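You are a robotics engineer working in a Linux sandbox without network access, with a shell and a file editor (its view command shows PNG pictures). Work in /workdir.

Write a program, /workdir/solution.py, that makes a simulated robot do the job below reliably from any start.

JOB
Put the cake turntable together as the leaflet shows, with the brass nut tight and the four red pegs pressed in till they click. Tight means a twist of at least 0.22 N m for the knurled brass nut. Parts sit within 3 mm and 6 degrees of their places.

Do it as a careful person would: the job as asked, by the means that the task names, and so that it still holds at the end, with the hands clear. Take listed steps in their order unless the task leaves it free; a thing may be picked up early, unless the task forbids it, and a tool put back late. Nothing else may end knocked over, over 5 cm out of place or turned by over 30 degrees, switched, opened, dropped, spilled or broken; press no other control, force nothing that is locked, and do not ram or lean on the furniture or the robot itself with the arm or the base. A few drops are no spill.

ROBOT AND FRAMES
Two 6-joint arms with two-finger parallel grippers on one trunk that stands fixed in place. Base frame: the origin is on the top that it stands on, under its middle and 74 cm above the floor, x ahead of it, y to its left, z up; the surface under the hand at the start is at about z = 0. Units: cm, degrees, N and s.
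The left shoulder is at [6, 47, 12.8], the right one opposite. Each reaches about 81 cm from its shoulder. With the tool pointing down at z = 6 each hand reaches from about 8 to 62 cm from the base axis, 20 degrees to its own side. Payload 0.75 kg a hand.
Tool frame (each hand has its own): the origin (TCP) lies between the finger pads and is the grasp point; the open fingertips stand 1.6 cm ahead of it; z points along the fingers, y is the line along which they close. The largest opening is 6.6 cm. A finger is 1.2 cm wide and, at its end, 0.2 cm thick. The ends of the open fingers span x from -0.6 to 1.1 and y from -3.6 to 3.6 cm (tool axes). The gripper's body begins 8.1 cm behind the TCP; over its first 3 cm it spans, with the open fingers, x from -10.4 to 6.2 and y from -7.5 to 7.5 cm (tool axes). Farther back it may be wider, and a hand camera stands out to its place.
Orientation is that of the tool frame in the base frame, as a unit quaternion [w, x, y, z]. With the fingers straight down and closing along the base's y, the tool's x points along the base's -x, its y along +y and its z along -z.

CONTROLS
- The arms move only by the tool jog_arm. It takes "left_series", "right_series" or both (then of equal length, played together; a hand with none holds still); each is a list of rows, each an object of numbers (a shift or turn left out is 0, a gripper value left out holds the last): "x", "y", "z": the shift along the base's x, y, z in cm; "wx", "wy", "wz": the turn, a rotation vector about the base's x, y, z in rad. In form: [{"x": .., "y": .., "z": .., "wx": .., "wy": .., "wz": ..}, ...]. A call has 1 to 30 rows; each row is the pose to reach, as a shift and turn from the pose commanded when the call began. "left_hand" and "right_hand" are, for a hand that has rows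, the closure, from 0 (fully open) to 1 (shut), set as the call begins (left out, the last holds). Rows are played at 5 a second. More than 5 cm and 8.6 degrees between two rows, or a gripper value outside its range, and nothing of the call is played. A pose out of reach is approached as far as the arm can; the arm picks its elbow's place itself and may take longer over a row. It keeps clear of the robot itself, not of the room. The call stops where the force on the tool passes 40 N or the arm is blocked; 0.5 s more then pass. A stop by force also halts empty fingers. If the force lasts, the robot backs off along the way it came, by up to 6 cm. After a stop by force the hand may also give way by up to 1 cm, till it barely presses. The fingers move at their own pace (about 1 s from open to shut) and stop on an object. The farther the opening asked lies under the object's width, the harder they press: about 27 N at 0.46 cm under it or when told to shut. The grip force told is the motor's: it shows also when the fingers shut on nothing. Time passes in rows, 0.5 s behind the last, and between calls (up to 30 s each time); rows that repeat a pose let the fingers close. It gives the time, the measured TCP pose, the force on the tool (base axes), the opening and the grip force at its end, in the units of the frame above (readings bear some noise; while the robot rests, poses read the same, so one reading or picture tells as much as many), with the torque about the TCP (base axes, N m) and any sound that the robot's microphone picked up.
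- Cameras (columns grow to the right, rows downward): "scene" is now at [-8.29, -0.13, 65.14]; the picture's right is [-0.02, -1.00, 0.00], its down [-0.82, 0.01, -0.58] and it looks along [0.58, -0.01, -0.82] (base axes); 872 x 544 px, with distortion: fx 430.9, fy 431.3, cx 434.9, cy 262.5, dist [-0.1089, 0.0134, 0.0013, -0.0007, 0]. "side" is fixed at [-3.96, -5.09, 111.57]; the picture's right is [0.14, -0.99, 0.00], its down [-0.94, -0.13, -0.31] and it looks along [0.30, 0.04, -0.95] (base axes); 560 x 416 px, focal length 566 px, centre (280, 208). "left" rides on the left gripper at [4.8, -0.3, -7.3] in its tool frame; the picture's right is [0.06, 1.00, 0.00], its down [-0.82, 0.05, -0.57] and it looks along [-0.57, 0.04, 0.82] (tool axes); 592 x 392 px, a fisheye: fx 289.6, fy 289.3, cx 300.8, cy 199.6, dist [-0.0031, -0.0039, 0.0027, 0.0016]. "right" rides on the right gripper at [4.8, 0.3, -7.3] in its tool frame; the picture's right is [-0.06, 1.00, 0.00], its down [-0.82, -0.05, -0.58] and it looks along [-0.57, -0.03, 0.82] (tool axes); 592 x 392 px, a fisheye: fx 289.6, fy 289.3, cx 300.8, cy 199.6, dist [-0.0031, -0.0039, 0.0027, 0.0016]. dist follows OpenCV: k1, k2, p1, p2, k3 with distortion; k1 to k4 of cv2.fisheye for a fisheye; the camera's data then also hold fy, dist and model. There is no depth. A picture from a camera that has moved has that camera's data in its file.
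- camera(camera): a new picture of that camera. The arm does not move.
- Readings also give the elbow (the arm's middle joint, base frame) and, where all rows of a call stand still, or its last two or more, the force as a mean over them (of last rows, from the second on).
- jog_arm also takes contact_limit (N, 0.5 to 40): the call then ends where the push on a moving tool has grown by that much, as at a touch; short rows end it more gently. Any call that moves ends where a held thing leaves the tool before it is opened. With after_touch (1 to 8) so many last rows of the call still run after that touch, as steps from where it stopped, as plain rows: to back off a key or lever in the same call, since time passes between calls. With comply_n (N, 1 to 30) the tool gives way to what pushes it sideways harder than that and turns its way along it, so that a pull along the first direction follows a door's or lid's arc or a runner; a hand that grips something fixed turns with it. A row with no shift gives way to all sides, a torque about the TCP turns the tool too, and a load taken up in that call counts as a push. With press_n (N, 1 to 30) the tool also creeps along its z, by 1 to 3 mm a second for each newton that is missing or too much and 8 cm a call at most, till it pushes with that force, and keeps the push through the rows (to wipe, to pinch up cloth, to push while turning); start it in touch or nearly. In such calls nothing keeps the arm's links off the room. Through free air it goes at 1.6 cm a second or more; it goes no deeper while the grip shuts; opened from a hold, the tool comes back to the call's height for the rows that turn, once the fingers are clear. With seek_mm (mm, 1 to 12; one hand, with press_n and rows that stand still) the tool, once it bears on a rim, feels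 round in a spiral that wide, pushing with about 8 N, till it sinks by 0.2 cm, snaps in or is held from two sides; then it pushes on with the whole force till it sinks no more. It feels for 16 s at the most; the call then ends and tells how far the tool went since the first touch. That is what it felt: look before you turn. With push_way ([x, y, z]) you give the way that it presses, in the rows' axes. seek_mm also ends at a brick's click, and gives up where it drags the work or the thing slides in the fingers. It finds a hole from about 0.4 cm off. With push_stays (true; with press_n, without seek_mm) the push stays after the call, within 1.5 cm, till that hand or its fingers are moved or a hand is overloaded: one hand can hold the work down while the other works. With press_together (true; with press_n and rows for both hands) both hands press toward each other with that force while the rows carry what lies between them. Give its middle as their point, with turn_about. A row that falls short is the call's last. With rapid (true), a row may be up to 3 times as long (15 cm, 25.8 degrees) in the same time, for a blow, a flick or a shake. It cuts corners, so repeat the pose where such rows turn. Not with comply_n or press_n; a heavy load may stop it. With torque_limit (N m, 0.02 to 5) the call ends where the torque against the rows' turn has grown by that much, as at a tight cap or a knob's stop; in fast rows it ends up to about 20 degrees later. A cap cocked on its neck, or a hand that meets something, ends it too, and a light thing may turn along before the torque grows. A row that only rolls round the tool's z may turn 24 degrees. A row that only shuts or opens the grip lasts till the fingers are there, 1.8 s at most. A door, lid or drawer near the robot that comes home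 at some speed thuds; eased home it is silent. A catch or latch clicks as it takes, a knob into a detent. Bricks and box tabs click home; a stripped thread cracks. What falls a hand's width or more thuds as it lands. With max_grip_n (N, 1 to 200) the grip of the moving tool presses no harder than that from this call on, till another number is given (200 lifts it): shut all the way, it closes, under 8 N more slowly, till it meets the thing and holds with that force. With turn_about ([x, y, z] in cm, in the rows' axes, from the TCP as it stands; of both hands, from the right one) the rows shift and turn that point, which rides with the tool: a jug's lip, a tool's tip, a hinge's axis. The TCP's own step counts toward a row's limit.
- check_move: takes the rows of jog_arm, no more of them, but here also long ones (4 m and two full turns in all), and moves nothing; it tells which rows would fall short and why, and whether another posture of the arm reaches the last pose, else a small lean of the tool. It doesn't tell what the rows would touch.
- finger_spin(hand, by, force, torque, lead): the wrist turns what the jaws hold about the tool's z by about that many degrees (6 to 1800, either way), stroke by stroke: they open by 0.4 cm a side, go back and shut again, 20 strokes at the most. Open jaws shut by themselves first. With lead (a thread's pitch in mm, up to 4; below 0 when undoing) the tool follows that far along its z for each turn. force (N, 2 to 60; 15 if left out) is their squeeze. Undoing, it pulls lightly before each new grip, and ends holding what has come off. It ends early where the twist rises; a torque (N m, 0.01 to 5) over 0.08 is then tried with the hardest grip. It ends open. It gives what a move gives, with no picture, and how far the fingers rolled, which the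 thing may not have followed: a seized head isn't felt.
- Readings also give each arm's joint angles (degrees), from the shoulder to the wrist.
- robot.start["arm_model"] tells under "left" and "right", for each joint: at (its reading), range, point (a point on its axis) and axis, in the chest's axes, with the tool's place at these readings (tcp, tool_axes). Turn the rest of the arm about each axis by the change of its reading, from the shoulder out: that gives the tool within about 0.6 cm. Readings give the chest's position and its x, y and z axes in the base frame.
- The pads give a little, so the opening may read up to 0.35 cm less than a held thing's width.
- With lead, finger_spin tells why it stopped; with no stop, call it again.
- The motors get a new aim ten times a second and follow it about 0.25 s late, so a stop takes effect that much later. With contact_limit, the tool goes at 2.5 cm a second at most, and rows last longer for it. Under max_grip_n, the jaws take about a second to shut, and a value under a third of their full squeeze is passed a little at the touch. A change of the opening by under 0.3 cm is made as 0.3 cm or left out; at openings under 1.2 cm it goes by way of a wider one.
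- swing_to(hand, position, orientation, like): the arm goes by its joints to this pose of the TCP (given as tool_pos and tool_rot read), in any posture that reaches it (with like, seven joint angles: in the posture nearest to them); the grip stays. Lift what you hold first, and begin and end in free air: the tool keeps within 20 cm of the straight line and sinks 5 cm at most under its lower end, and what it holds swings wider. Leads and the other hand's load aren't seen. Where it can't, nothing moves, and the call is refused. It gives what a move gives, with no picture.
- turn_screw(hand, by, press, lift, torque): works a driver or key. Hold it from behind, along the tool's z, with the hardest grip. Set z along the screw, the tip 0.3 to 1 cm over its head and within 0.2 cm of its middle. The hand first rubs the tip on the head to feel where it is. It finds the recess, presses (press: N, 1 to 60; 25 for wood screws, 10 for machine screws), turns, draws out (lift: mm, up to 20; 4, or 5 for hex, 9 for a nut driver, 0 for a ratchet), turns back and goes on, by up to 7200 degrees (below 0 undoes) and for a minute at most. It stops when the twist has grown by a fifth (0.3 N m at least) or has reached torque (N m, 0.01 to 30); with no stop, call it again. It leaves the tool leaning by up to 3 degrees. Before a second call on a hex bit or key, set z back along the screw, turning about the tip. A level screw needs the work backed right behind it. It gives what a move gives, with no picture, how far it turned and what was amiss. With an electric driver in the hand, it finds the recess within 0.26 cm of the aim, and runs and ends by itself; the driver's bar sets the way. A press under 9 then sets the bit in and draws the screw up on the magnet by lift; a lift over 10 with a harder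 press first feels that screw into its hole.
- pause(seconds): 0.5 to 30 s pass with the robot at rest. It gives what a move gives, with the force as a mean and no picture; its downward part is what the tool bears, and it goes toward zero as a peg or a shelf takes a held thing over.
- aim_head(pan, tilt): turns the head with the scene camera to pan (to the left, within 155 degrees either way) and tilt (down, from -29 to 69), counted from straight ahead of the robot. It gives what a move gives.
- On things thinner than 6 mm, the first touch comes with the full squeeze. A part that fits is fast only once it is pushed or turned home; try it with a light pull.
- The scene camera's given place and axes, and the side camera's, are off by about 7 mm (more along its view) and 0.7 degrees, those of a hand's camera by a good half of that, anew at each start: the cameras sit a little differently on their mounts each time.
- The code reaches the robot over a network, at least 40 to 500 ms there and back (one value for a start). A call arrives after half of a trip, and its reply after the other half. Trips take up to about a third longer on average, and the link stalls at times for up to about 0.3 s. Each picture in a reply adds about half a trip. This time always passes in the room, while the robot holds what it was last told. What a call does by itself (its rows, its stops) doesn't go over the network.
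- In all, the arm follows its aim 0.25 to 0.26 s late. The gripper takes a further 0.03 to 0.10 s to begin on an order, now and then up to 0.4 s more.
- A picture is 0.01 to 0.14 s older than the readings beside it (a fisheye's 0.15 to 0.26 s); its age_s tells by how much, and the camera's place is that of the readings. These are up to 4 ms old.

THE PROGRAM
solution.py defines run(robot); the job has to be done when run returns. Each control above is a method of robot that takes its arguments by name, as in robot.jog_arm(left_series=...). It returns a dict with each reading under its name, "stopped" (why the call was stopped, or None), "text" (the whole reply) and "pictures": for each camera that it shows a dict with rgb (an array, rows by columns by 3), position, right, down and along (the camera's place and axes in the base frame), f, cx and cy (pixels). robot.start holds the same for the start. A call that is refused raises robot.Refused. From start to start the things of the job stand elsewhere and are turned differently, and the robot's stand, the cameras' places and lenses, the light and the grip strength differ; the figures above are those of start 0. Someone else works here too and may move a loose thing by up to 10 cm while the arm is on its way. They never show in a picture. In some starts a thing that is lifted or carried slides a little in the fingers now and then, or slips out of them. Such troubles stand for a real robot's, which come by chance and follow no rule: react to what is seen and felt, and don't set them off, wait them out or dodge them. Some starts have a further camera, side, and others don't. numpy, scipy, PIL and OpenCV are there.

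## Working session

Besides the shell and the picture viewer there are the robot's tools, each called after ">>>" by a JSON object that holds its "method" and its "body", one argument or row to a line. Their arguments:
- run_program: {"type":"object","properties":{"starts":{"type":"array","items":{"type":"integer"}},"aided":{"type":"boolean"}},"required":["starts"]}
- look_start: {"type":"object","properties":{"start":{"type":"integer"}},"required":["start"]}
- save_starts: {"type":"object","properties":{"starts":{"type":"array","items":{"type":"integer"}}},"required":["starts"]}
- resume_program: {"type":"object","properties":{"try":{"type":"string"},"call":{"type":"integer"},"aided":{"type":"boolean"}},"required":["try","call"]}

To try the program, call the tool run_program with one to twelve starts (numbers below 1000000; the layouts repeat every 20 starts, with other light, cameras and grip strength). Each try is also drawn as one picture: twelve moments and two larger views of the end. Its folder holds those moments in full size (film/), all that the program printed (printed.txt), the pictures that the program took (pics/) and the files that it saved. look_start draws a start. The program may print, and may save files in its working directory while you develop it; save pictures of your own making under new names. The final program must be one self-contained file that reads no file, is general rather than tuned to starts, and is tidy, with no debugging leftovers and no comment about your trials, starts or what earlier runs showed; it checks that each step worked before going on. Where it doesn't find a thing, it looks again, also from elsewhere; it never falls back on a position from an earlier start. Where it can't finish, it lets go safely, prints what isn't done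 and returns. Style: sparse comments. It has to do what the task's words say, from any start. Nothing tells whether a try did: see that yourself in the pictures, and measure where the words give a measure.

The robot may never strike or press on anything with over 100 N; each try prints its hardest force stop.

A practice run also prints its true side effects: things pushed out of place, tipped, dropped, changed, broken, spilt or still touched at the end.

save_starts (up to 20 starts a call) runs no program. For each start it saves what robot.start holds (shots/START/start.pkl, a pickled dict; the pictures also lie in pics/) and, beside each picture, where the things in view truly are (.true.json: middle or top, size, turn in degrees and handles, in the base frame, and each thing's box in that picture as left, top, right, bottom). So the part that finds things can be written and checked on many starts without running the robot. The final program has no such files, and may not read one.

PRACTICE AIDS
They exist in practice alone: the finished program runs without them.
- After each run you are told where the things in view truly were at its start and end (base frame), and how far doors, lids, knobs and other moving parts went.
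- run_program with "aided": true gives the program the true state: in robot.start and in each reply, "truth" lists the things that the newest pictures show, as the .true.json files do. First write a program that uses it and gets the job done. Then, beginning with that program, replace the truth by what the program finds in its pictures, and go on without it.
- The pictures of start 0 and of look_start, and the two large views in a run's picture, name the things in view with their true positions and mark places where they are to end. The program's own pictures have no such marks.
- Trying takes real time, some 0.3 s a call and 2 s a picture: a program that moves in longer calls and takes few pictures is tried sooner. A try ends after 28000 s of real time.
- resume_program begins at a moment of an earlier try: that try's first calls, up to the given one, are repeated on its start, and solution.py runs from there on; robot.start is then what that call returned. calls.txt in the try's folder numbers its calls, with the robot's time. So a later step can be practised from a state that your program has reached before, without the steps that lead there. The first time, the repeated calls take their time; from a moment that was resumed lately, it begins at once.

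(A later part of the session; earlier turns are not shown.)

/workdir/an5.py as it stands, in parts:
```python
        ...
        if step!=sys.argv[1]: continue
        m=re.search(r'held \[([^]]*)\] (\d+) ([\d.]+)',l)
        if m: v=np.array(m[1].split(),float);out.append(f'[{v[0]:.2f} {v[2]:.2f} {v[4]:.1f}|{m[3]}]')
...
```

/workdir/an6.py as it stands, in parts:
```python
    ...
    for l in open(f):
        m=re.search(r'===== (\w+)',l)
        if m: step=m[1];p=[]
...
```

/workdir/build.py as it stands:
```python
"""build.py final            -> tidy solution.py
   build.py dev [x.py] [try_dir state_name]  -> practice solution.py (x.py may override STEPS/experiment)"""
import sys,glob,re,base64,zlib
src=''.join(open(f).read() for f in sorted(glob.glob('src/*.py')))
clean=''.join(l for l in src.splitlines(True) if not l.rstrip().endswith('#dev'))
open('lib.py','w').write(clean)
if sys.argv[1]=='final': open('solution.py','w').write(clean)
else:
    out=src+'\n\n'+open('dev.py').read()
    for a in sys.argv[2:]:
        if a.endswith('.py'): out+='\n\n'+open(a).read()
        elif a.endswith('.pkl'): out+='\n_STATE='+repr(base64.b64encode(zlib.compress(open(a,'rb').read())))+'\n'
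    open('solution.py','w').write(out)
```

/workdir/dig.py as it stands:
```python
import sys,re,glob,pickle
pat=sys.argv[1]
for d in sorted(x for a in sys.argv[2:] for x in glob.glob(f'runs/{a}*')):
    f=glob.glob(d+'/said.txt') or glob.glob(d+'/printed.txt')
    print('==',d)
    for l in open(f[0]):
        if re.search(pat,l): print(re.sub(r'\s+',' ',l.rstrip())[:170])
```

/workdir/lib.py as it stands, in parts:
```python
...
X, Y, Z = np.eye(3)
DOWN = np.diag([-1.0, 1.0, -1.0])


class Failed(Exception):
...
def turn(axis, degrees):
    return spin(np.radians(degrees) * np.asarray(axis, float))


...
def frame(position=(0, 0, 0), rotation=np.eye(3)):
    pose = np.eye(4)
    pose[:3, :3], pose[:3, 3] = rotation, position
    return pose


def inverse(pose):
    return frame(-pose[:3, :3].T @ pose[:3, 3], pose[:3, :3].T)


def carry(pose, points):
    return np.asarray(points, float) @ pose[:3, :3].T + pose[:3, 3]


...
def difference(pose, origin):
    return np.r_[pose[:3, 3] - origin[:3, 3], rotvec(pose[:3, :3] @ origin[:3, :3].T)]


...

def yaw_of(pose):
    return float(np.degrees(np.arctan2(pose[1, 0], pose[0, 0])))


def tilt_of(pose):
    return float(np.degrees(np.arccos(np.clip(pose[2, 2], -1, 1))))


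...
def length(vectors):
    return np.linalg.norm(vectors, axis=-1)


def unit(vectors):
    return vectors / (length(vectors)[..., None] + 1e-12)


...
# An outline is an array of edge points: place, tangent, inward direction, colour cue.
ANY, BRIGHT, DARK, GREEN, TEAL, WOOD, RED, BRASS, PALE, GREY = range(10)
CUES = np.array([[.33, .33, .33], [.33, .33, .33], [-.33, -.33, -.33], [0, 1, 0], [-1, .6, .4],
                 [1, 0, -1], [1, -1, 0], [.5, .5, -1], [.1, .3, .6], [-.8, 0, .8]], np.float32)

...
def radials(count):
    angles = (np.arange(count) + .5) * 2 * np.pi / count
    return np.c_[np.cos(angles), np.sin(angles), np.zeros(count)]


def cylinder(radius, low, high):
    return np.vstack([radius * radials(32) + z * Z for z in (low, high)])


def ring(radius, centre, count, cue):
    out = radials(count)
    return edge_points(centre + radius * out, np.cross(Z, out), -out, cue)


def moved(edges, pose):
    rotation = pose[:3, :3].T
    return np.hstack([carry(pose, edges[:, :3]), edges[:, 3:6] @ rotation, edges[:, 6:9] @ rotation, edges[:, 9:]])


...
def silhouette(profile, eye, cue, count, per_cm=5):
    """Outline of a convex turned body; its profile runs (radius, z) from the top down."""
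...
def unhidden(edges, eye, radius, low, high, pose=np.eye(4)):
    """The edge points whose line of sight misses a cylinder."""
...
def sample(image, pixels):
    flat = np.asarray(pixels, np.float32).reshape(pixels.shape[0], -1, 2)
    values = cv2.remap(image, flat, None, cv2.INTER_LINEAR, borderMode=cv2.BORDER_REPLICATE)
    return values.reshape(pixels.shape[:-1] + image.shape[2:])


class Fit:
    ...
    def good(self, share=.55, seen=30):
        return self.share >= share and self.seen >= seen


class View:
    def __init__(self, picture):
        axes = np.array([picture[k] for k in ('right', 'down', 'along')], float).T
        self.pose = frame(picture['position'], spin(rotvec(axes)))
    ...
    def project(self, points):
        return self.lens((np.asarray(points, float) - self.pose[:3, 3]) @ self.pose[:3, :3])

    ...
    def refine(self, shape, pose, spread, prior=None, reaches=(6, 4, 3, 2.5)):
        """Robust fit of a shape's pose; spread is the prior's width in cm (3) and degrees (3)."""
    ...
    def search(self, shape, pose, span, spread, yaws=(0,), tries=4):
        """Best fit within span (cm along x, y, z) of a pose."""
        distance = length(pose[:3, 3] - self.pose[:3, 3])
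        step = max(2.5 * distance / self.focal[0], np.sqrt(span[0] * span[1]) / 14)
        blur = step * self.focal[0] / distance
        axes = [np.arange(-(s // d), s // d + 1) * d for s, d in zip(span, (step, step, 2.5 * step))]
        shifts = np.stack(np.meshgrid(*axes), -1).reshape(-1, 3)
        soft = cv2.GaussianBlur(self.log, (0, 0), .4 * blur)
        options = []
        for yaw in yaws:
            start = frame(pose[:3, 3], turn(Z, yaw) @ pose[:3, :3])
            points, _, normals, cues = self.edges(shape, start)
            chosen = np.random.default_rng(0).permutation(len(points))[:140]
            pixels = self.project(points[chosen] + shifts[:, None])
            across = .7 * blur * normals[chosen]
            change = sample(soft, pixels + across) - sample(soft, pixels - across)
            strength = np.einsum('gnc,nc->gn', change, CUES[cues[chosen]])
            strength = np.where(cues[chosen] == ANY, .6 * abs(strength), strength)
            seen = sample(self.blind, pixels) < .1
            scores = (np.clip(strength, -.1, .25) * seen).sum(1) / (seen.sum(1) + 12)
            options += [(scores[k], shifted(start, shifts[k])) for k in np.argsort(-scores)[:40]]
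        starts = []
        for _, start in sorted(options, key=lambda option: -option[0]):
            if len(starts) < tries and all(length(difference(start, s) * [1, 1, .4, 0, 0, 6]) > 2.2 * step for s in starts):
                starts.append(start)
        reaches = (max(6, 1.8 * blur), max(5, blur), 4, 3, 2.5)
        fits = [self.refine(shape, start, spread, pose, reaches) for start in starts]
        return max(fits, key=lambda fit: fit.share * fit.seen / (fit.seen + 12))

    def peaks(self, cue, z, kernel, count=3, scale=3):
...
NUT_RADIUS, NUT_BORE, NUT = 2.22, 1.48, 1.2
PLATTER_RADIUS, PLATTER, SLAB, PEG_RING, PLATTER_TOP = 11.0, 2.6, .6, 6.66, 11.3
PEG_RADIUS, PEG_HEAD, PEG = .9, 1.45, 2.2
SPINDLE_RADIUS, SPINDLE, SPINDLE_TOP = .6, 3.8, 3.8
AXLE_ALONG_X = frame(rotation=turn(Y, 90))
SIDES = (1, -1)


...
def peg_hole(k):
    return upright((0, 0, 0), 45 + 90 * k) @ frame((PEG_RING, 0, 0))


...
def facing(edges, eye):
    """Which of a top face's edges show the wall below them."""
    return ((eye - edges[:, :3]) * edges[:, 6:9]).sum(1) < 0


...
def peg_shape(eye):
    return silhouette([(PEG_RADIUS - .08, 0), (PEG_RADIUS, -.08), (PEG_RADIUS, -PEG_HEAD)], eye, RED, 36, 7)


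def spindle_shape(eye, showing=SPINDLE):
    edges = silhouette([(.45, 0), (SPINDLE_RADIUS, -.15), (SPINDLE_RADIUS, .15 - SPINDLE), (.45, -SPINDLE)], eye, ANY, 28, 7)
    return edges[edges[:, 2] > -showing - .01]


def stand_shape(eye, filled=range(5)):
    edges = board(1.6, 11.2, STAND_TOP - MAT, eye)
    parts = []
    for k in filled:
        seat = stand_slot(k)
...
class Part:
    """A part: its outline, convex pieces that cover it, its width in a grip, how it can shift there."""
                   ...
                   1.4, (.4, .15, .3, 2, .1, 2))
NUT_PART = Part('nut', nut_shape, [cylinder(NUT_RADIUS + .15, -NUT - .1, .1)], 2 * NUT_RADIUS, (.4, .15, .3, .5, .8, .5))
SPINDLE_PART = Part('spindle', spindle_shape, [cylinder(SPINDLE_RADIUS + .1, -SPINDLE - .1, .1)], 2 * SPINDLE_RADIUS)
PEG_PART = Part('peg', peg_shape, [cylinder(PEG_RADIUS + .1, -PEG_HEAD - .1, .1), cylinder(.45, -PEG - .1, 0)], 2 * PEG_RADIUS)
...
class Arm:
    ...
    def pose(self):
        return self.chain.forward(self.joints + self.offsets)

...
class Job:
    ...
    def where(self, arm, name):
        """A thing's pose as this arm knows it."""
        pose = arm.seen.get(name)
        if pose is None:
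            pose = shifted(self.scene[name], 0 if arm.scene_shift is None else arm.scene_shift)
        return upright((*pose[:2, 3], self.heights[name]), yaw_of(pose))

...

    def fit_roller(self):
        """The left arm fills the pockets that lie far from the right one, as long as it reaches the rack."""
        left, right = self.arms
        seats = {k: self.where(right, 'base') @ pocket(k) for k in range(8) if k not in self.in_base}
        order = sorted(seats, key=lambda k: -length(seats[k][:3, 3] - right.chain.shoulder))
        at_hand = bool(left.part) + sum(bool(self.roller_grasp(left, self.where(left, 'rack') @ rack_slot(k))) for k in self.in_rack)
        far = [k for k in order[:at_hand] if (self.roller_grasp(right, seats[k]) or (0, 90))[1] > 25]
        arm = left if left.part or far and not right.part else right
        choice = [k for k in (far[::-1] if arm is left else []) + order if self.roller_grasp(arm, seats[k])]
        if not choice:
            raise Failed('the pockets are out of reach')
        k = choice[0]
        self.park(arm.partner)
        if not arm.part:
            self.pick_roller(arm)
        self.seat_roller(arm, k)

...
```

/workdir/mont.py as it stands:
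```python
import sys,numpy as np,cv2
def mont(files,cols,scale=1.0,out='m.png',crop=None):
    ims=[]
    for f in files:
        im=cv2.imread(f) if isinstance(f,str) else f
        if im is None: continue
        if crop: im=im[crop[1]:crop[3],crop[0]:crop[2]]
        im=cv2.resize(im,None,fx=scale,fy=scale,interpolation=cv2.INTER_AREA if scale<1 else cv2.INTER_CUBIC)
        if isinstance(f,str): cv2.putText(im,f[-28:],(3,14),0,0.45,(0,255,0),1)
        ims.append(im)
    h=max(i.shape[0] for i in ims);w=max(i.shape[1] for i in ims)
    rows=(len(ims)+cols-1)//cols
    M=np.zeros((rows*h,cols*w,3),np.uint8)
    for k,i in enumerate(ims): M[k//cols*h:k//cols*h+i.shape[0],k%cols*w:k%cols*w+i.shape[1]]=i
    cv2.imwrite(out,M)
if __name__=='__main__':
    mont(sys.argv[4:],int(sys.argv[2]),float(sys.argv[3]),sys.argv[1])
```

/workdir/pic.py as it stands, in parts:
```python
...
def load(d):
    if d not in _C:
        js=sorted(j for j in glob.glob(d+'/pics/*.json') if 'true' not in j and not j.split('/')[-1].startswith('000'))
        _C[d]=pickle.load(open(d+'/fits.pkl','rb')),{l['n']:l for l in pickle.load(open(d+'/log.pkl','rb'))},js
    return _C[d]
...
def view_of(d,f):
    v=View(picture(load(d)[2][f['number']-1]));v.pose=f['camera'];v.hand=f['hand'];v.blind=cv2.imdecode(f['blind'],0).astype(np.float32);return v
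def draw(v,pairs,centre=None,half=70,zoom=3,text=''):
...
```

View /workdir/m1.png

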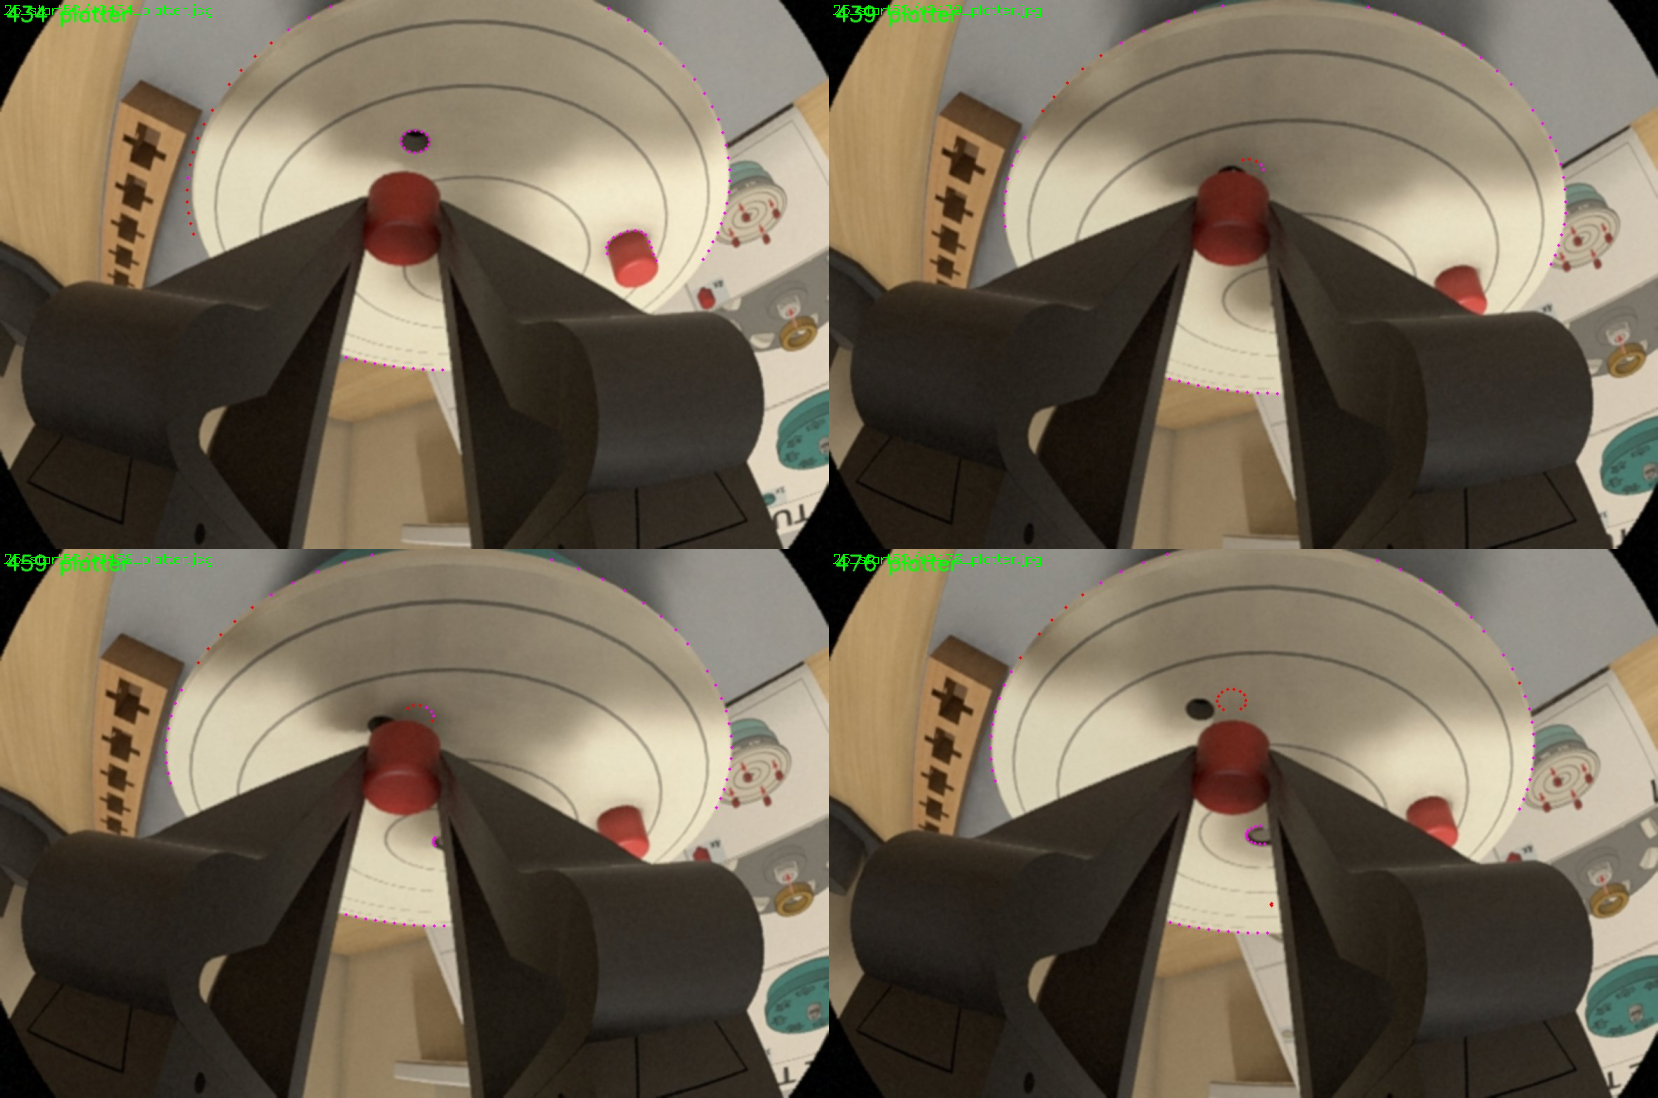

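```bash
cd /workdir && cat > t2.py <<'E'
from pic import *
import re
rs=np.arange(.2,11.6,.02);P=[]
for d in sorted(glob.glob('runs/02[45]*')):
    for f in load(d)[0]:
        if f['name']=='platter' and f['camera'][2,3]-f['poses'][0][2,3]>12 and f['camera'][2,3]-f['poses'][0][2,3]<19:
            v=view_of(d,f);pose=f['poses'][0]
            fit=v.refine(platter_shape,pose,(.3,.3,.3,1,1,1))
            if fit.seen<100 or fit.share<.88: continue
            pts=carry(fit.pose,rs[:,None,None]*radials(360)[None]);px=v.project(pts)
            g=sample(v.log,px)[...,1];ok=sample(v.blind,px)<.1
            g=np.where(ok,g,np.nan);p=np.nanmedian(g,1);P.append(p-np.nanmedian(p))
p=np.nanmedian(P,0);print(len(P))
from scipy.ndimage import median_filter
q=p-median_filter(np.nan_to_num(p),41)
for i in range(2,len(rs)-2):
    if q[i]<-.05 and q[i]==np.nanmin(q[max(i-12,0):i+12]):
        w=np.clip(-q[i-10:i+11],0,None);print('r',(w*rs[i-10:i+11]).sum()/w.sum() if i>10 and i<len(rs)-11 else rs[i],'depth',q[i],'width',w.sum()*.02/-q[i])
print('slides')
for f in sorted(glob.glob('runs/02[345]*/said.txt')):
    for l in open(f):
        m=re.search(r'===== (\w+)',l)
        if m: step=m[1]
        m=re.search(r'held \[([^]]*)\] (\d+) ([\d.]+)',l)
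        if m and step in('fit_roller','fit_peg'):
            v=np.array(m[1].split(),float)
            if length(v[:3])>.3 or not v.any() or float(m[3])<.8: print(f[5:16],step,re.sub(r'\s+',' ',l.strip()))
E
python3 t2.py 2>/dev/null | head -70
```

```text
10
r 2.4959184802226573 depth -0.10379434 width 0.2171228
r 5.015513458524646 depth -0.09439683 width 0.20760909
r 8.231219031587564 depth -0.064341545 width 0.20851023
slides
023_start23 fit_roller [43 58s] held [-0.08 0.01 -0.33 -0.04 -0. -0.23] 59 0.88 1.28
023_start23 fit_roller [161 219s] held [-0.02 -0.02 0.31 0.65 0. 0.43] 60 0.85 1.28
023_start23 fit_roller [177 244s] held [ 0.08 0.02 -0.16 -0.72 -0. -0.95] 62 0.79 1.28
023_start25 fit_roller [184 252s] held [0. 0. 0. 0. 0. 0.] 59 0.76 1.29
023_start26 fit_roller [118 151s] held [-0.11 -0.02 -0.32 0.12 -0. 0.22] 50 0.86 1.29
023_start26 fit_roller [124 156s] held [-0.1 -0.01 -0.34 0.14 0. -0.11] 47 0.94 1.29
023_start26 fit_roller [146 183s] held [ 0.11 -0.01 -0.3 0.14 0. 0.25] 56 0.82 1.29
023_start26 fit_roller [189 240s] held [ 0.05 -0.01 -0.33 0.19 -0. 0.18] 54 0.94 1.29
023_start26 fit_roller [192 242s] held [ 0.05 -0. -0.35 0.19 0. -0.3 ] 54 0.93 1.29
023_start30 fit_roller [123 175s] held [ 0.1 -0.01 -0.12 0.45 0. -0.1 ] 56 0.77 1.27
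023_start31 fit_roller [69 82s] held [ 0.12 -0.04 -0.09 1.51 0. -0.81] 59 0.76 1.29
023_start31 fit_roller [118 144s] held [ 0.05 0.02 -0.31 -1.01 -0. -0.2 ] 57 0.88 1.29
023_start31 fit_roller [142 173s] held [ 0.01 -0.01 -0.34 0.21 0. 0.44] 59 0.76 1.29
023_start36 fit_roller [117 151s] held [-0.06 -0. -0.31 0.21 -0. 0.58] 53 0.91 1.28
023_start36 fit_roller [121 154s] held [-0.04 -0. -0.37 -0.01 0. 0.51] 52 0.9 1.28
023_start36 fit_roller [160 206s] held [ 0.15 0.01 -0.29 -0.24 -0. -0.29] 62 0.85 1.28
023_start36 fit_roller [162 207s] held [ 0.14 0.01 -0.27 0.16 0. -0.37] 63 0.87 1.28
023_start38 fit_roller [86 118s] held [ 0.24 -0.01 -0.17 -0.58 0. 0.74] 58 0.78 1.29
023_start38 fit_roller [107 149s] held [ 0.05 0.01 -0.05 -1.06 0. -0.44] 56 0.75 1.29
024_start24 fit_roller [36 51s] held [-0.1 0.06 0.37 0.65 0. 1.08] 59 0.86 1.28
025_start41 fit_roller [99 182s] held [-0.05 -0.07 0.09 0.17 -0. 1.97] 62 0.76 1.3
025_start42 fit_roller [157 214s] held [ 0.1 -0.01 -0.09 0.15 0. -0. ] 59 0.78 1.29
025_start43 fit_roller [44 58s] held [-0.07 0.01 -0.35 0.37 -0. -0.67] 57 0.93 1.28
025_start43 fit_roller [50 63s] held [-0.06 -0. -0.38 0.55 0. -0.5 ] 56 0.89 1.28
025_start49 fit_roller [118 186s] held [ 0.15 0.03 -0.15 -0.7 -0. -1.15] 57 0.77 1.27
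025_start51 fit_roller [132 207s] held [ 0.08 0. 0.07 -0.94 0. -0.37] 62 0.77 1.27
025_start55 fit_roller [57 86s] held [0. 0. 0. 0. 0. 0.] 60 0.88 1.29
025_start57 fit_peg [555 718s] held [-0.08 0.01 -0.09 -0.04 -0.47 0.02] 27 0.78 1.64
```

```bash
cd /workdir && cat > t1.py <<'E'
from pic import *
from mont import mont
ims=[];ims2=[]
for d in sorted(glob.glob('runs/025*')):
    F=load(d)[0]
    k=[i for i,f in enumerate(F) if f['name']=='sits' and 'nut' in f['state']['done'] and 'spindle' not in f['state']['done']]
    if not k: continue
    f=F[k[0]];v=view_of(d,f);ims.append(draw(v,[],f['poses'][0][:3,3],36,4,d[-7:]))
    f=[f for f in F[:k[0]] if f['name']=='held'][-1];v=view_of(d,f);ims2.append(draw(v,[(spindle_shape,f['poses'][0])],carry(f['poses'][0],-1.5*Z),72,2,d[-7:]))
mont(ims+ims2,4,1.3,'m1.png')
E
python3 t1.py
```

```text
(no output)
```

View /workdir/m1.png

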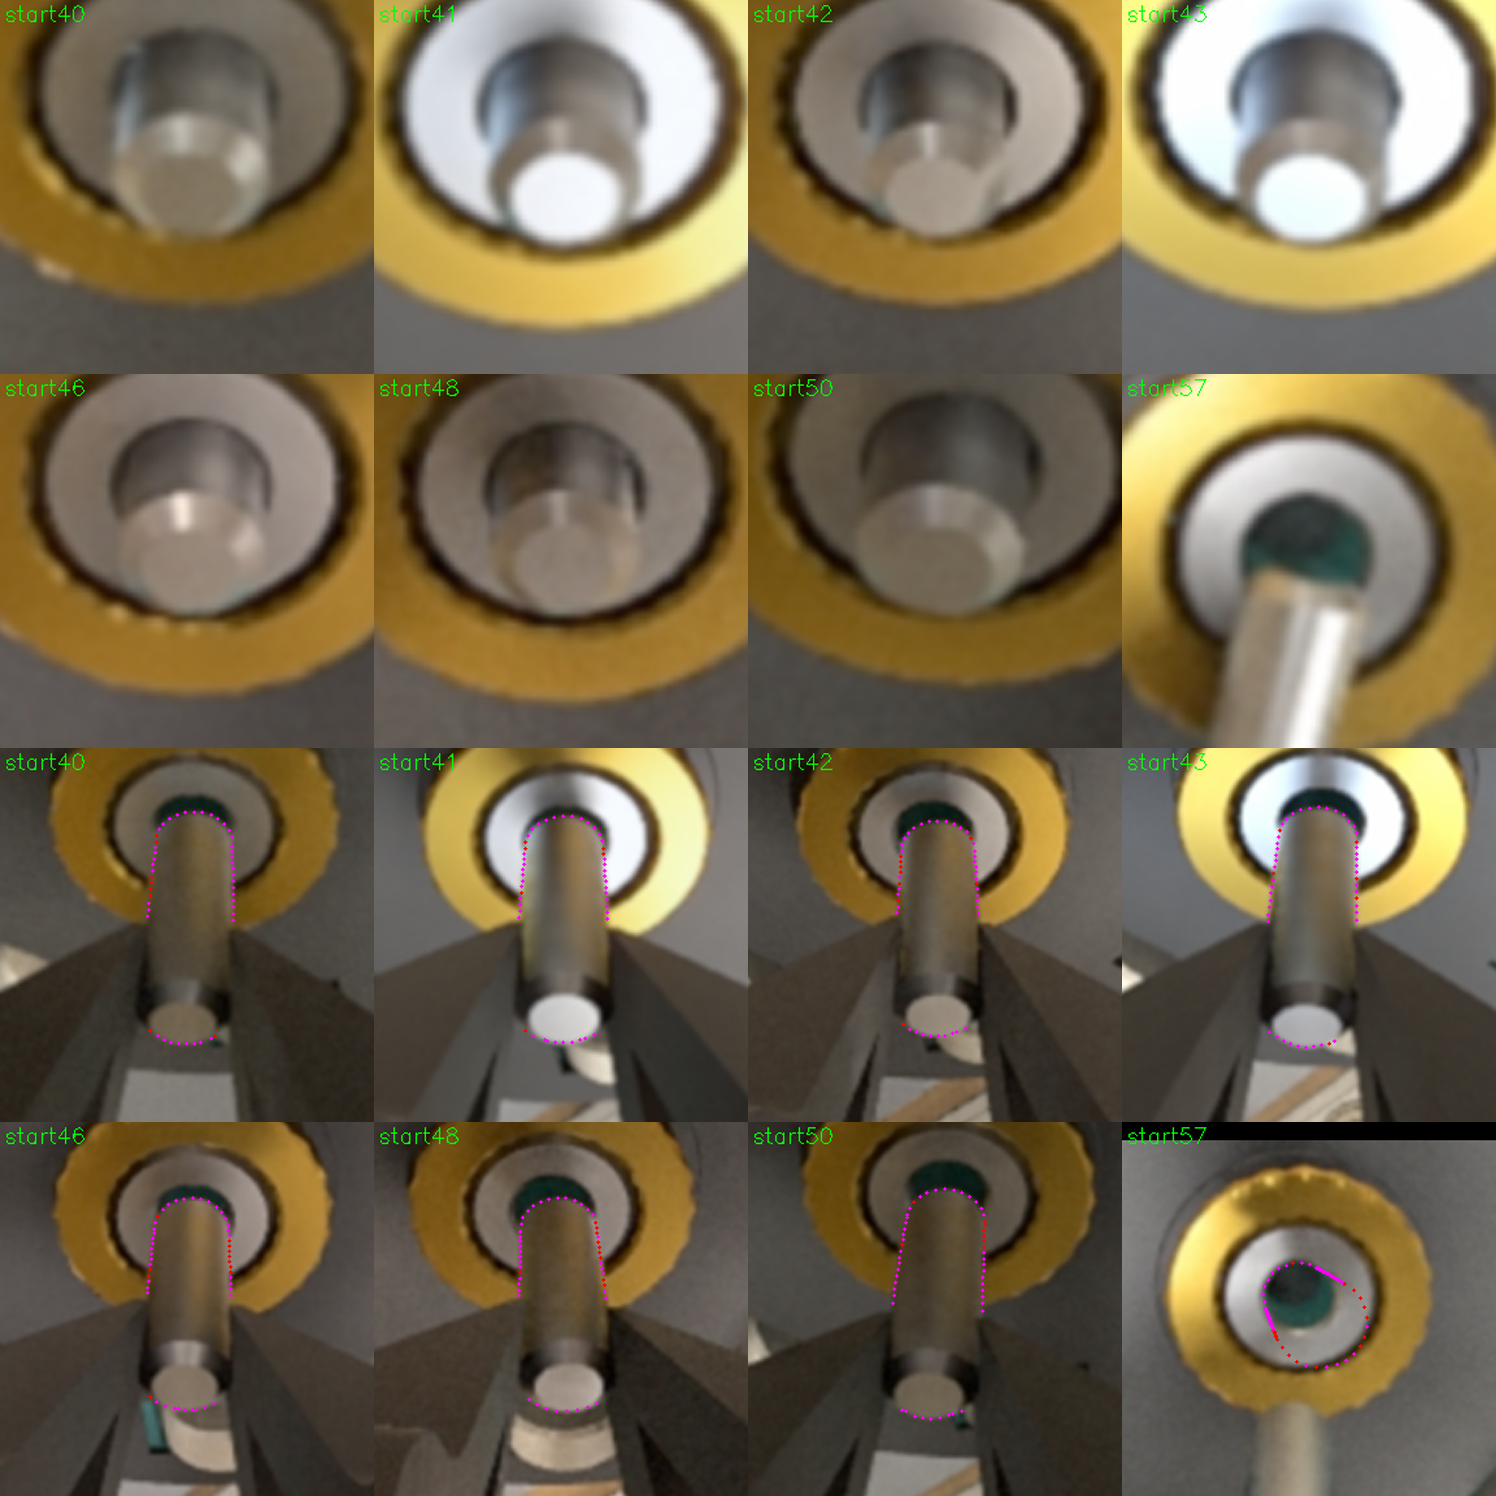

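```bash
cd /workdir && cat > t2.py <<'E'
from pic import *
rs=np.arange(.2,11.6,.02);P=[]
def round_only(eye):
    rim = ring(PLATTER_RADIUS, 0, 110, BRIGHT);rim[facing(rim, eye), 2] = -SLAB
    parts=[rim]
    for r in (2.5,5,8.23):
        for s in SIDES: parts.append(ring(r+s*.06,0,int(8*r),DARK if s>0 else BRIGHT))
    return np.vstack(parts)
for d in sorted(glob.glob('runs/02[45]*')):
    for f in load(d)[0][::2]:
        if f['name']=='platter' and 'platter' in f['state']['done'] and f['camera'][2,3]-f['poses'][0][2,3]<13:
            v=view_of(d,f);pose=f['poses'][0]
            fit=v.refine(round_only,pose,(.3,.3,.3,1,1,.01))
            pts=carry(fit.pose,rs[:,None,None]*radials(360)[None]);px=v.project(pts)
            g=sample(v.log,px)[...,1];ok=(sample(v.blind,px)<.1)&(length(pts-v.pose[:3,3])<14)
            g=np.where(ok,g,np.nan);p=np.nanmedian(np.diff(g,axis=0),1);P.append(p)
            if len(P)%6==0: print(d[-7:],fit.seen,round(fit.share,2),difference(fit.pose,pose)*[1,1,1,57,57,57])
p=np.nanmedian(P,0);print(len(P))
for i in range(3,len(p)-3):
    if abs(p[i])>.004 and abs(p[i])==np.nanmax(abs(p[i-3:i+4])): w=np.clip(p[i-3:i+4]*np.sign(p[i]),0,None)**3;print(round(((rs[i-3:i+4]+.01)*w).sum()/w.sum(),3),round(p[i],3))
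E
python3 t2.py 2>/dev/null | head -70; python3 dig.py '^\[[0-9]{2,} .* scene' 023 024 025 | grep -B1 scene | cut -c1-100 | head -20
```

```text
start24 184 0.67 [-0.06 -0.    0.08  0.34  0.23 -0.  ]
start27 135 0.91 [-0.03 -0.03  0.08  0.39  0.15 -0.  ]
start40 156 0.92 [-0.03  0.03  0.01 -0.05 -0.02 -0.  ]
start41 155 0.76 [ 0.05  0.01 -0.05 -0.01 -0.31 -0.  ]
start42 170 0.81 [ 0.06 -0.   -0.05  0.03 -0.35 -0.  ]
start43 154 0.94 [-0.01  0.1   0.07  0.17  0.11 -0.  ]
start43 185 0.87 [-0.04  0.    0.04  0.06 -0.12  0.  ]
start46 162 0.85 [-0.03 -0.01  0.05 -0.09 -0.2   0.  ]
start48 129 0.88 [-0.03 -0.01  0.05  0.18  0.01  0.  ]
start50 225 0.8 [-0.03  0.03  0.02 -0.05  0.13  0.  ]
start57 219 0.57 [ 0.01  0.    0.01 -0.01  0.09 -0.  ]
69
0.455 -0.057
0.647 0.168
2.439 -0.071
2.555 0.071
4.95 -0.082
5.062 0.079
8.17 -0.083
8.282 0.083
9.979 -0.078
10.093 0.079
10.902 -0.021
10.983 -0.022
== runs/025_start49
[437 740s] scene cover [34.33 4.64 7.48] rv[ 0.3 -0.2 -13.7] 318 0.3
[442 755s] scene cover [34.19 3.92 7.71] rv[-0. -0.1 -7.9] 317 0.3
[447 769s] scene cover [34.32 4.64 7.47] rv[ 0.2 -0.2 -13.5] 318 0.29
[452 784s] scene cover [34.48 4.3 7.35] rv[ 0.1 -0.2 25.2] 318 0.29
[457 799s] scene cover [34.29 4.65 7.5 ] rv[ 0.2 -0.2 -13.5] 318 0.29
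[462 813s] scene cover [34.54 4.29 7.21] rv[ 0.1 -0.1 23.7] 318 0.29
```

```bash
cd /workdir && cp -r src src_v2 && ls runs/025_start40/film | head -5; python3 - <<'E'
import glob,re,numpy as np
np.set_printoptions(precision=2,suppress=True,linewidth=200)
from collections import defaultdict
D=defaultdict(list)
for f in sorted(glob.glob('runs/02[45]*/said.txt')):
    for l in open(f):
        m=re.search(r'===== (\w+)',l)
        if m: step=m[1];k=0
        m=re.search(r'watched \[([^]]*)\] (\d+) ([\d.]+)',l)
        if m: D[step,'w'].append([int(m[2]),float(m[3])])
        m=re.search(r'sits \[([^]]*)\] (\d+) ([\d.]+)',l)
        if m and step=='fit_cover': v=np.array(m[1].split(),float);D[step,k].append([np.linalg.norm(v[:3]),int(m[2]),float(m[3])]);k+=1
        m=re.search(r'\] (left|right) (\w+) \[.*\] (\d+) ([\d.]+) \[',l)
        if m: D[step,m[2]].append([int(m[3]),float(m[4])])
for k,v in D.items():
    v=np.array(v);print(k,len(v),'min',v.min(0),'p10',np.percentile(v,10,axis=0),'med',np.median(v,0),'max',v.max(0))
E
python3 dig.py 'insert|seek|felt' 025 024 | cut -c1-70 | grep -v inserted | paste -s | sed 's/== runs/\n/g;s/insert 2.43//g' | sed -E 's/\[[0-9]+ [0-9]+s\]//g' | cut -c1-220
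```

```text
00_0s.png
01_22s.png
02_60s.png
03_84s.png
04_123s.png
('place_base', 'base') 74 min [165.     0.57] p10 [198.9    0.91] med [252.     0.96] max [380.   1.]
('fit_roller', 'rack') 337 min [119.     0.71] p10 [193.     0.77] med [255.     0.94] max [384.   1.]
('fit_roller', 'base') 340 min [71.    0.55] p10 [93.    0.86] med [130.     0.91] max [227.     0.99]
('fit_cover', 'cover') 42 min [153.     0.84] p10 [160.1    0.86] med [171.     0.92] max [193.     0.98]
('fit_cover', 'base') 14 min [277.    0.8] p10 [281.3    0.81] med [283.     0.88] max [285.     0.94]
('fit_cover', 'w') 48 min [171.     0.65] p10 [180.7    0.73] med [185.     0.81] max [191.     0.88]
('fit_cover', 0) 12 min [  0.04 213.     0.77] p10 [  0.1  213.8    0.79] med [  0.15 230.     0.88] max [  0.24 242.     0.97]
('fit_cover', 1) 12 min [  0.04 328.     0.78] p10 [  0.11 328.3    0.79] med [  0.16 340.     0.86] max [  0.23 342.     0.91]
('fit_nut', 'nut') 36 min [98.    0.63] p10 [98.    0.68] med [100.     0.78] max [102.     0.88]
('fit_nut', 'cover') 89 min [97.    0.78] p10 [104.8    0.83] med [118.     0.89] max [160.     0.96]
('fit_spindle', 'stand') 33 min [60.    0.83] p10 [79.6   0.88] med [106.     0.92] max [141.     0.96]
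('fit_spindle', 'cover') 43 min [150.     0.49] p10 [160.     0.51] med [182.     0.75] max [231.     0.84]
('fit_platter', 'cover') 10 min [315.     0.78] p10 [315.9    0.81] med [320.5    0.86] max [325.     0.95]
('fit_platter', 'platter') 30 min [120.     0.85] p10 [126.     0.89] med [137.5    0.93] max [150.     0.98]
('fit_platter', 'w') 91 min [112.     0.59] p10 [130.     0.75] med [155.     0.84] max [178.     0.97]
('fit_peg', 'stand') 120 min [81.    0.89] p10 [86.    0.94] med [102.5    0.99] max [285.   1.]
('fit_peg', 'platter') 152 min [34.    0.65] p10 [51.   0.8] med [76.    0.89] max [142.   1.]

/024_start24	  1.58 [ 0.09 0.02 -1.58] [ 8.8 14. 0.8]	  1.75 [ 0.01 0.06 -1.75] [ 8.7 -8.8 1. ]	
/024_start27	  1.93 [-0.04 -0.03 -1.93] [11.7 17.4 0.6]	  1.78 [ 0.01 0.03 -1.78] [0.3 0.8 2.9]	
/025_start40	  1.55 [ 0.04 -0.02 -1.55] [0.5 2.1 2.4]	  1.94 [-0. 0.02 -1.94] [ 7.1 -10.7 0.8]	
/025_start41	  1.66 [-0.06 0.11 -1.66] [ 0.4 -0.3 4.7]	  1.65 [-0.11 0.02 -1.65] [ 7.8 -10.2 2. ]	
/025_start42	  1.52 [ 0.04 -0.03 -1.52] [2.9 4.5 3.2]	  1.85 [-0.08 0.01 -1.85] [ 9.7 -12. 0.5]	
/025_start43	  1.57 [ 0.12 -0.15 -1.57] [1.6 3. 3.5]	  1.76 [ 0.01 0.04 -1.76] [ 6.9 -9.9 1.3]	
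/025_start45	
/025_start46	  1.72 [ 0.04 0.08 -1.72] [ 9.7 14.8 -0.3]	  1.89 [-0. 0.07 -1.89] [ 9. -14.1 0.9]	
/025_start48	  1.7 [-0.1 0.03 -1.7 ] [-3.6 -5.1 0.2]	  2.31 [-0.24 0.19 -2.31] [ 5.3 -6.6 7.2]	
/025_start49	  1.33 [-0.02 0.08 -1.33] [3.1 3.2 3.6]	
/025_start50	  1.74 [ 0.04 -0.05 -1.74] [11.7 19.2 -0.8]	  2.14 [-0.08 0.02 -2.14] [ 9.3 -12.7 3.4]	
/025_start51	  1.66 [ 0.11 0.08 -1.66] [10.8 16.5 -0.7]	
/025_start55	
/025_start57	  2.11 [-0.02 -0.21 -2.11] [7.9 9.8 0.7]	  1.12 [ 0.11 -0.13 -1.12] [ 9.9 -14.7 2.9]
```

```bash
cd /workdir && cat > sub.py <<'E'
G,V,S,D,A,J=['src/'+n+'.py' for n in('a_geometry','b_vision','c_shapes','d_survey','e_arm','f_job')]
def sub(f,a,b,n=1):
    s=open(f).read(); assert s.count(a)>=1,(f,a); assert n==0 or s.count(a)==n,(a,s.count(a)); open(f,'w').write(s.replace(a,b))
def method(f,name,text,indent=4):
    """replace a def (up to the next def/class of the same or lower indent)"""
    import re
    s=open(f).read();m=re.search(r'^%sdef %s\(.*?(?=^\n*(?: {0,%d}(?:def |class |@|[A-Z_]+ = ))|\Z)'%(' '*indent,name,indent),s,re.S|re.M);assert m,name
    old=m[0];tail=old[len(old.rstrip('\n')):]
    open(f,'w').write(s[:m.start()]+(text.strip('\n')+tail if text.strip() else '')+(s[m.end():] if text.strip() else s[m.end():].lstrip('\n')))
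E
python3 - <<'E'
from sub import *
# geometry
sub(G,"def yaw_of(pose):","""def tipped(pose):
    \"\"\"The pose without its turn about its own z.\"\"\"
    return frame(pose[:3, 3], turn(unit(np.cross(Z, pose[:3, 2])), tilt_of(pose)))


def yaw_of(pose):""")
sub(G,"DOWN = np.diag([-1.0, 1.0, -1.0])\n","DOWN = np.diag([-1.0, 1.0, -1.0])\nSIDES = (1, -1)\n")
sub(S,"SIDES = (1, -1)\n","")
# vision
sub(V,"ANY, BRIGHT, DARK, GREEN, TEAL, WOOD, RED, BRASS, PALE, GREY = range(10)","ANY, BRIGHT, DARK, GREEN, TEAL, WOOD, RED, BRASS = range(8)")
sub(V,"[.5, .5, -1], [.1, .3, .6], [-.8, 0, .8]], np.float32)","[.5, .5, -1]], np.float32)")
sub(V,"""        return self.share >= share and self.seen >= seen
""","""        return self.share >= share and self.seen >= seen


def best_of(fits):
    return max(fits, key=lambda fit: fit.share * fit.seen / (fit.seen + 12))
""")
method(D,'best_of','',0)
sub(V,"""        fits = [self.refine(shape, start, spread, pose, reaches) for start in starts]
        return max(fits, key=lambda fit: fit.share * fit.seen / (fit.seen + 12))
""","""        return best_of(self.refine(shape, start, spread, pose, reaches) for start in starts)

    def hunt(self, shape, pose, span, yaws=(0,)):
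        \"\"\"Best fit of a thing that may lie at any tilt near a pose.\"\"\"
        fits = []
        for tilt in [np.eye(3)] + [turn(axis, angle) for angle in (10, 25) for axis in radials(6)]:
            start = frame(pose[:3, 3], tilt @ pose[:3, :3])
            fits.append(self.search(shape, start, span, (3, 3, 3, 8, 8, 3 + np.ptp(yaws)), yaws, tries=2))
            if fits[-1].good(.85):
                break
        return best_of(fits)
""")
# shapes
sub(S,"""def spindle_shape(eye, showing=SPINDLE):
    edges = silhouette([(.45, 0), (SPINDLE_RADIUS, -.15), (SPINDLE_RADIUS, .15 - SPINDLE), (.45, -SPINDLE)], eye, ANY, 28, 7)
    return edges[edges[:, 2] > -showing - .01]
""","""def spindle_shape(eye, showing=SPINDLE):
    edges = silhouette([(.43, 0), (SPINDLE_RADIUS, -.17), (SPINDLE_RADIUS, .17 - SPINDLE), (.43, -SPINDLE)], eye, ANY, 28, 7)
    return edges[edges[:, 2] > -showing - .01]


def held_spindle(eye):
    edges = spindle_shape(eye)
    return np.vstack([edges[edges[:, 2] < -.01], ring(.42, 0, 28, BRIGHT)])
""")
sub(S,"Part('spindle', spindle_shape,","Part('spindle', held_spindle,")
method(S,'platter_shape','''
def platter_rim(eye):
    rim = ring(PLATTER_RADIUS, 0, 110, BRIGHT)
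    rim[facing(rim, eye), 2] = -SLAB
    return np.vstack([rim, ring(.664, 0, 20, DARK)])


def platter_marks(eye, pegs=()):
    """The peg holes and the pegs in them, which alone show how the platter is turned."""
    seats = [peg_hole(k) @ frame(PEG_HEAD * Z) for k in pegs]
    return np.vstack([ring(.4, peg_hole(k)[:3, 3], 16, DARK) for k in range(4) if k not in pegs]
                     + [moved(peg_shape(carry(inverse(seat), eye)), seat)[::3] for seat in seats])


def platter_shape(eye, pegs=()):
    return np.vstack([platter_rim(eye), platter_marks(eye, pegs)])


def platter_face(eye, pegs=()):
    """The rim and the engraved circles, as they show from close by."""
    circles = [ring(radius + s * .056, 0, int(6 * radius), cue) for radius in CIRCLES for s, cue in ((1, DARK), (-1, BRIGHT))]
    edges = np.vstack([platter_rim(eye)] + circles)
    for k in pegs:
        edges = unhidden(edges, eye, PEG_RADIUS + .1, -.1, PEG_HEAD + .1, peg_hole(k))
    return edges
''',0)
sub(S,"PEG_RADIUS, PEG_HEAD, PEG =","CIRCLES = (2.5, 5.0, 8.226, 10.036)\nPEG_RADIUS, PEG_HEAD, PEG =")
sub(S,"NUT_PART = Part('nut', nut_shape, [cylinder(NUT_RADIUS + .15, -NUT - .1, .1)],","NUT_PART = Part('nut', nut_shape, [cylinder(.5, -NUT - .1, .1) + 1.88 * way for way in radials(24)],")
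E
cat > t3.py <<'E'
from pic import *
import time
rng=np.random.default_rng(1)
E=[];S=[]
for d in sorted(glob.glob('runs/02[345]*')):
    if d[-2:] in('57','49'): continue
    for f in load(d)[0]:
        if f['name']=='held' and 'nut' in f['state']['done'] and 'spindle' not in f['state']['done']:
            v=view_of(d,f);H=inverse(f['hand']);v.pose=H@v.pose;p=H@f['poses'][0]
            a=v.search(spindle_shape,p,(.4,.15,.4),SPINDLE_PART.shift);b=v.search(held_spindle,p,(.4,.15,.4),SPINDLE_PART.shift)
            S.append([a.share,b.share,b.seen,*(carry(b.pose,-3.8*Z)-carry(a.pose,-3.8*Z)),np.degrees(difference(b.pose,a.pose)[4])])
S=np.array(S);print(len(S),S.mean(0),S.std(0),S.min(0))
E
python3 build.py dev; python3 t3.py
```

```text
42 [ 0.85  0.82 70.14 -0.   -0.    0.01  0.4 ] [0.06 0.09 4.23 0.04 0.   0.03 0.56] [ 0.73  0.55 67.   -0.24 -0.01 -0.05 -2.36]
```

```bash
cd /workdir && cat > t3.py <<'E'
from pic import *
from mont import mont
data=[]
for d in sorted(glob.glob('runs/02[345]*')):
    if d[-2:] in('57','49'): continue
    for f in load(d)[0]:
        if f['name']=='held' and 'nut' in f['state']['done'] and 'spindle' not in f['state']['done']:
            v=view_of(d,f);H=inverse(f['hand']);v.pose=H@v.pose;data.append((d,v,H@f['poses'][0]))
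def make(r,c,L,cb):
    def shape(eye):
        e=silhouette([(r,0),(.6,-c),(.6,cb-L),(.6-cb,-L)],eye,ANY,28,7);return np.vstack([e[e[:,2]<-.01],ring(r,0,28,BRIGHT)])
    return shape
for r,c,L,cb in[(.42,.17,3.8,.17),(.4,.2,3.8,.2),(.38,.2,3.8,.2),(.4,.2,3.8,.1),(.4,.2,3.7,.1),(.4,.2,3.8,.05),(.44,.16,3.8,.1)]:
    F=[v.search(make(r,c,L,cb),p,(.4,.15,.4),SPINDLE_PART.shift) for d,v,p in data];s=np.array([f.share for f in F])
    print(r,c,L,cb,s.mean().round(3),np.sort(s)[:5],np.mean([difference(f.pose,p)*[1,1,1,57,57,57] for f,(d,v,p) in zip(F,data)],0))
sh=make(.4,.2,3.8,.1);F=[v.search(sh,p,(.4,.15,.4),SPINDLE_PART.shift) for d,v,p in data]
o=np.argsort([f.share for f in F])
mont([draw(data[i][1],[(sh,F[i].pose)],carry(F[i].pose,-1.5*Z),64,4,data[i][0][-11:]+' %.2f'%F[i].share)[:,100:-100] for i in list(o[:4])+list(o[-1:])],5,1,'m1.png')
E
python3 t3.py
```

```text
0.42 0.17 3.8 0.17 0.825 [0.55 0.65 0.69 0.7  0.7 ] [-0.04  0.01 -0.    0.15  0.91 -0.05]
0.4 0.2 3.8 0.2 0.831 [0.6  0.64 0.68 0.7  0.7 ] [-0.   -0.   -0.07 -0.03  0.55  0.  ]
0.38 0.2 3.8 0.2 0.785 [0.59 0.62 0.62 0.65 0.65] [ 0.02 -0.01 -0.1  -0.13  0.3   0.03]
0.4 0.2 3.8 0.1 0.831 [0.6  0.62 0.68 0.7  0.7 ] [-0.02 -0.   -0.04 -0.06 -0.15  0.01]
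0.4 0.2 3.7 0.1 0.831 [0.6  0.64 0.68 0.7  0.7 ] [-0.   -0.   -0.07 -0.03  0.55  0.  ]
0.4 0.2 3.8 0.05 0.825 [0.61 0.62 0.65 0.68 0.7 ] [-0.02  0.   -0.04 -0.06 -0.44  0.01]
0.44 0.16 3.8 0.1 0.791 [0.56 0.63 0.68 0.68 0.68] [-0.06  0.02  0.03  0.3   0.51 -0.09]
```

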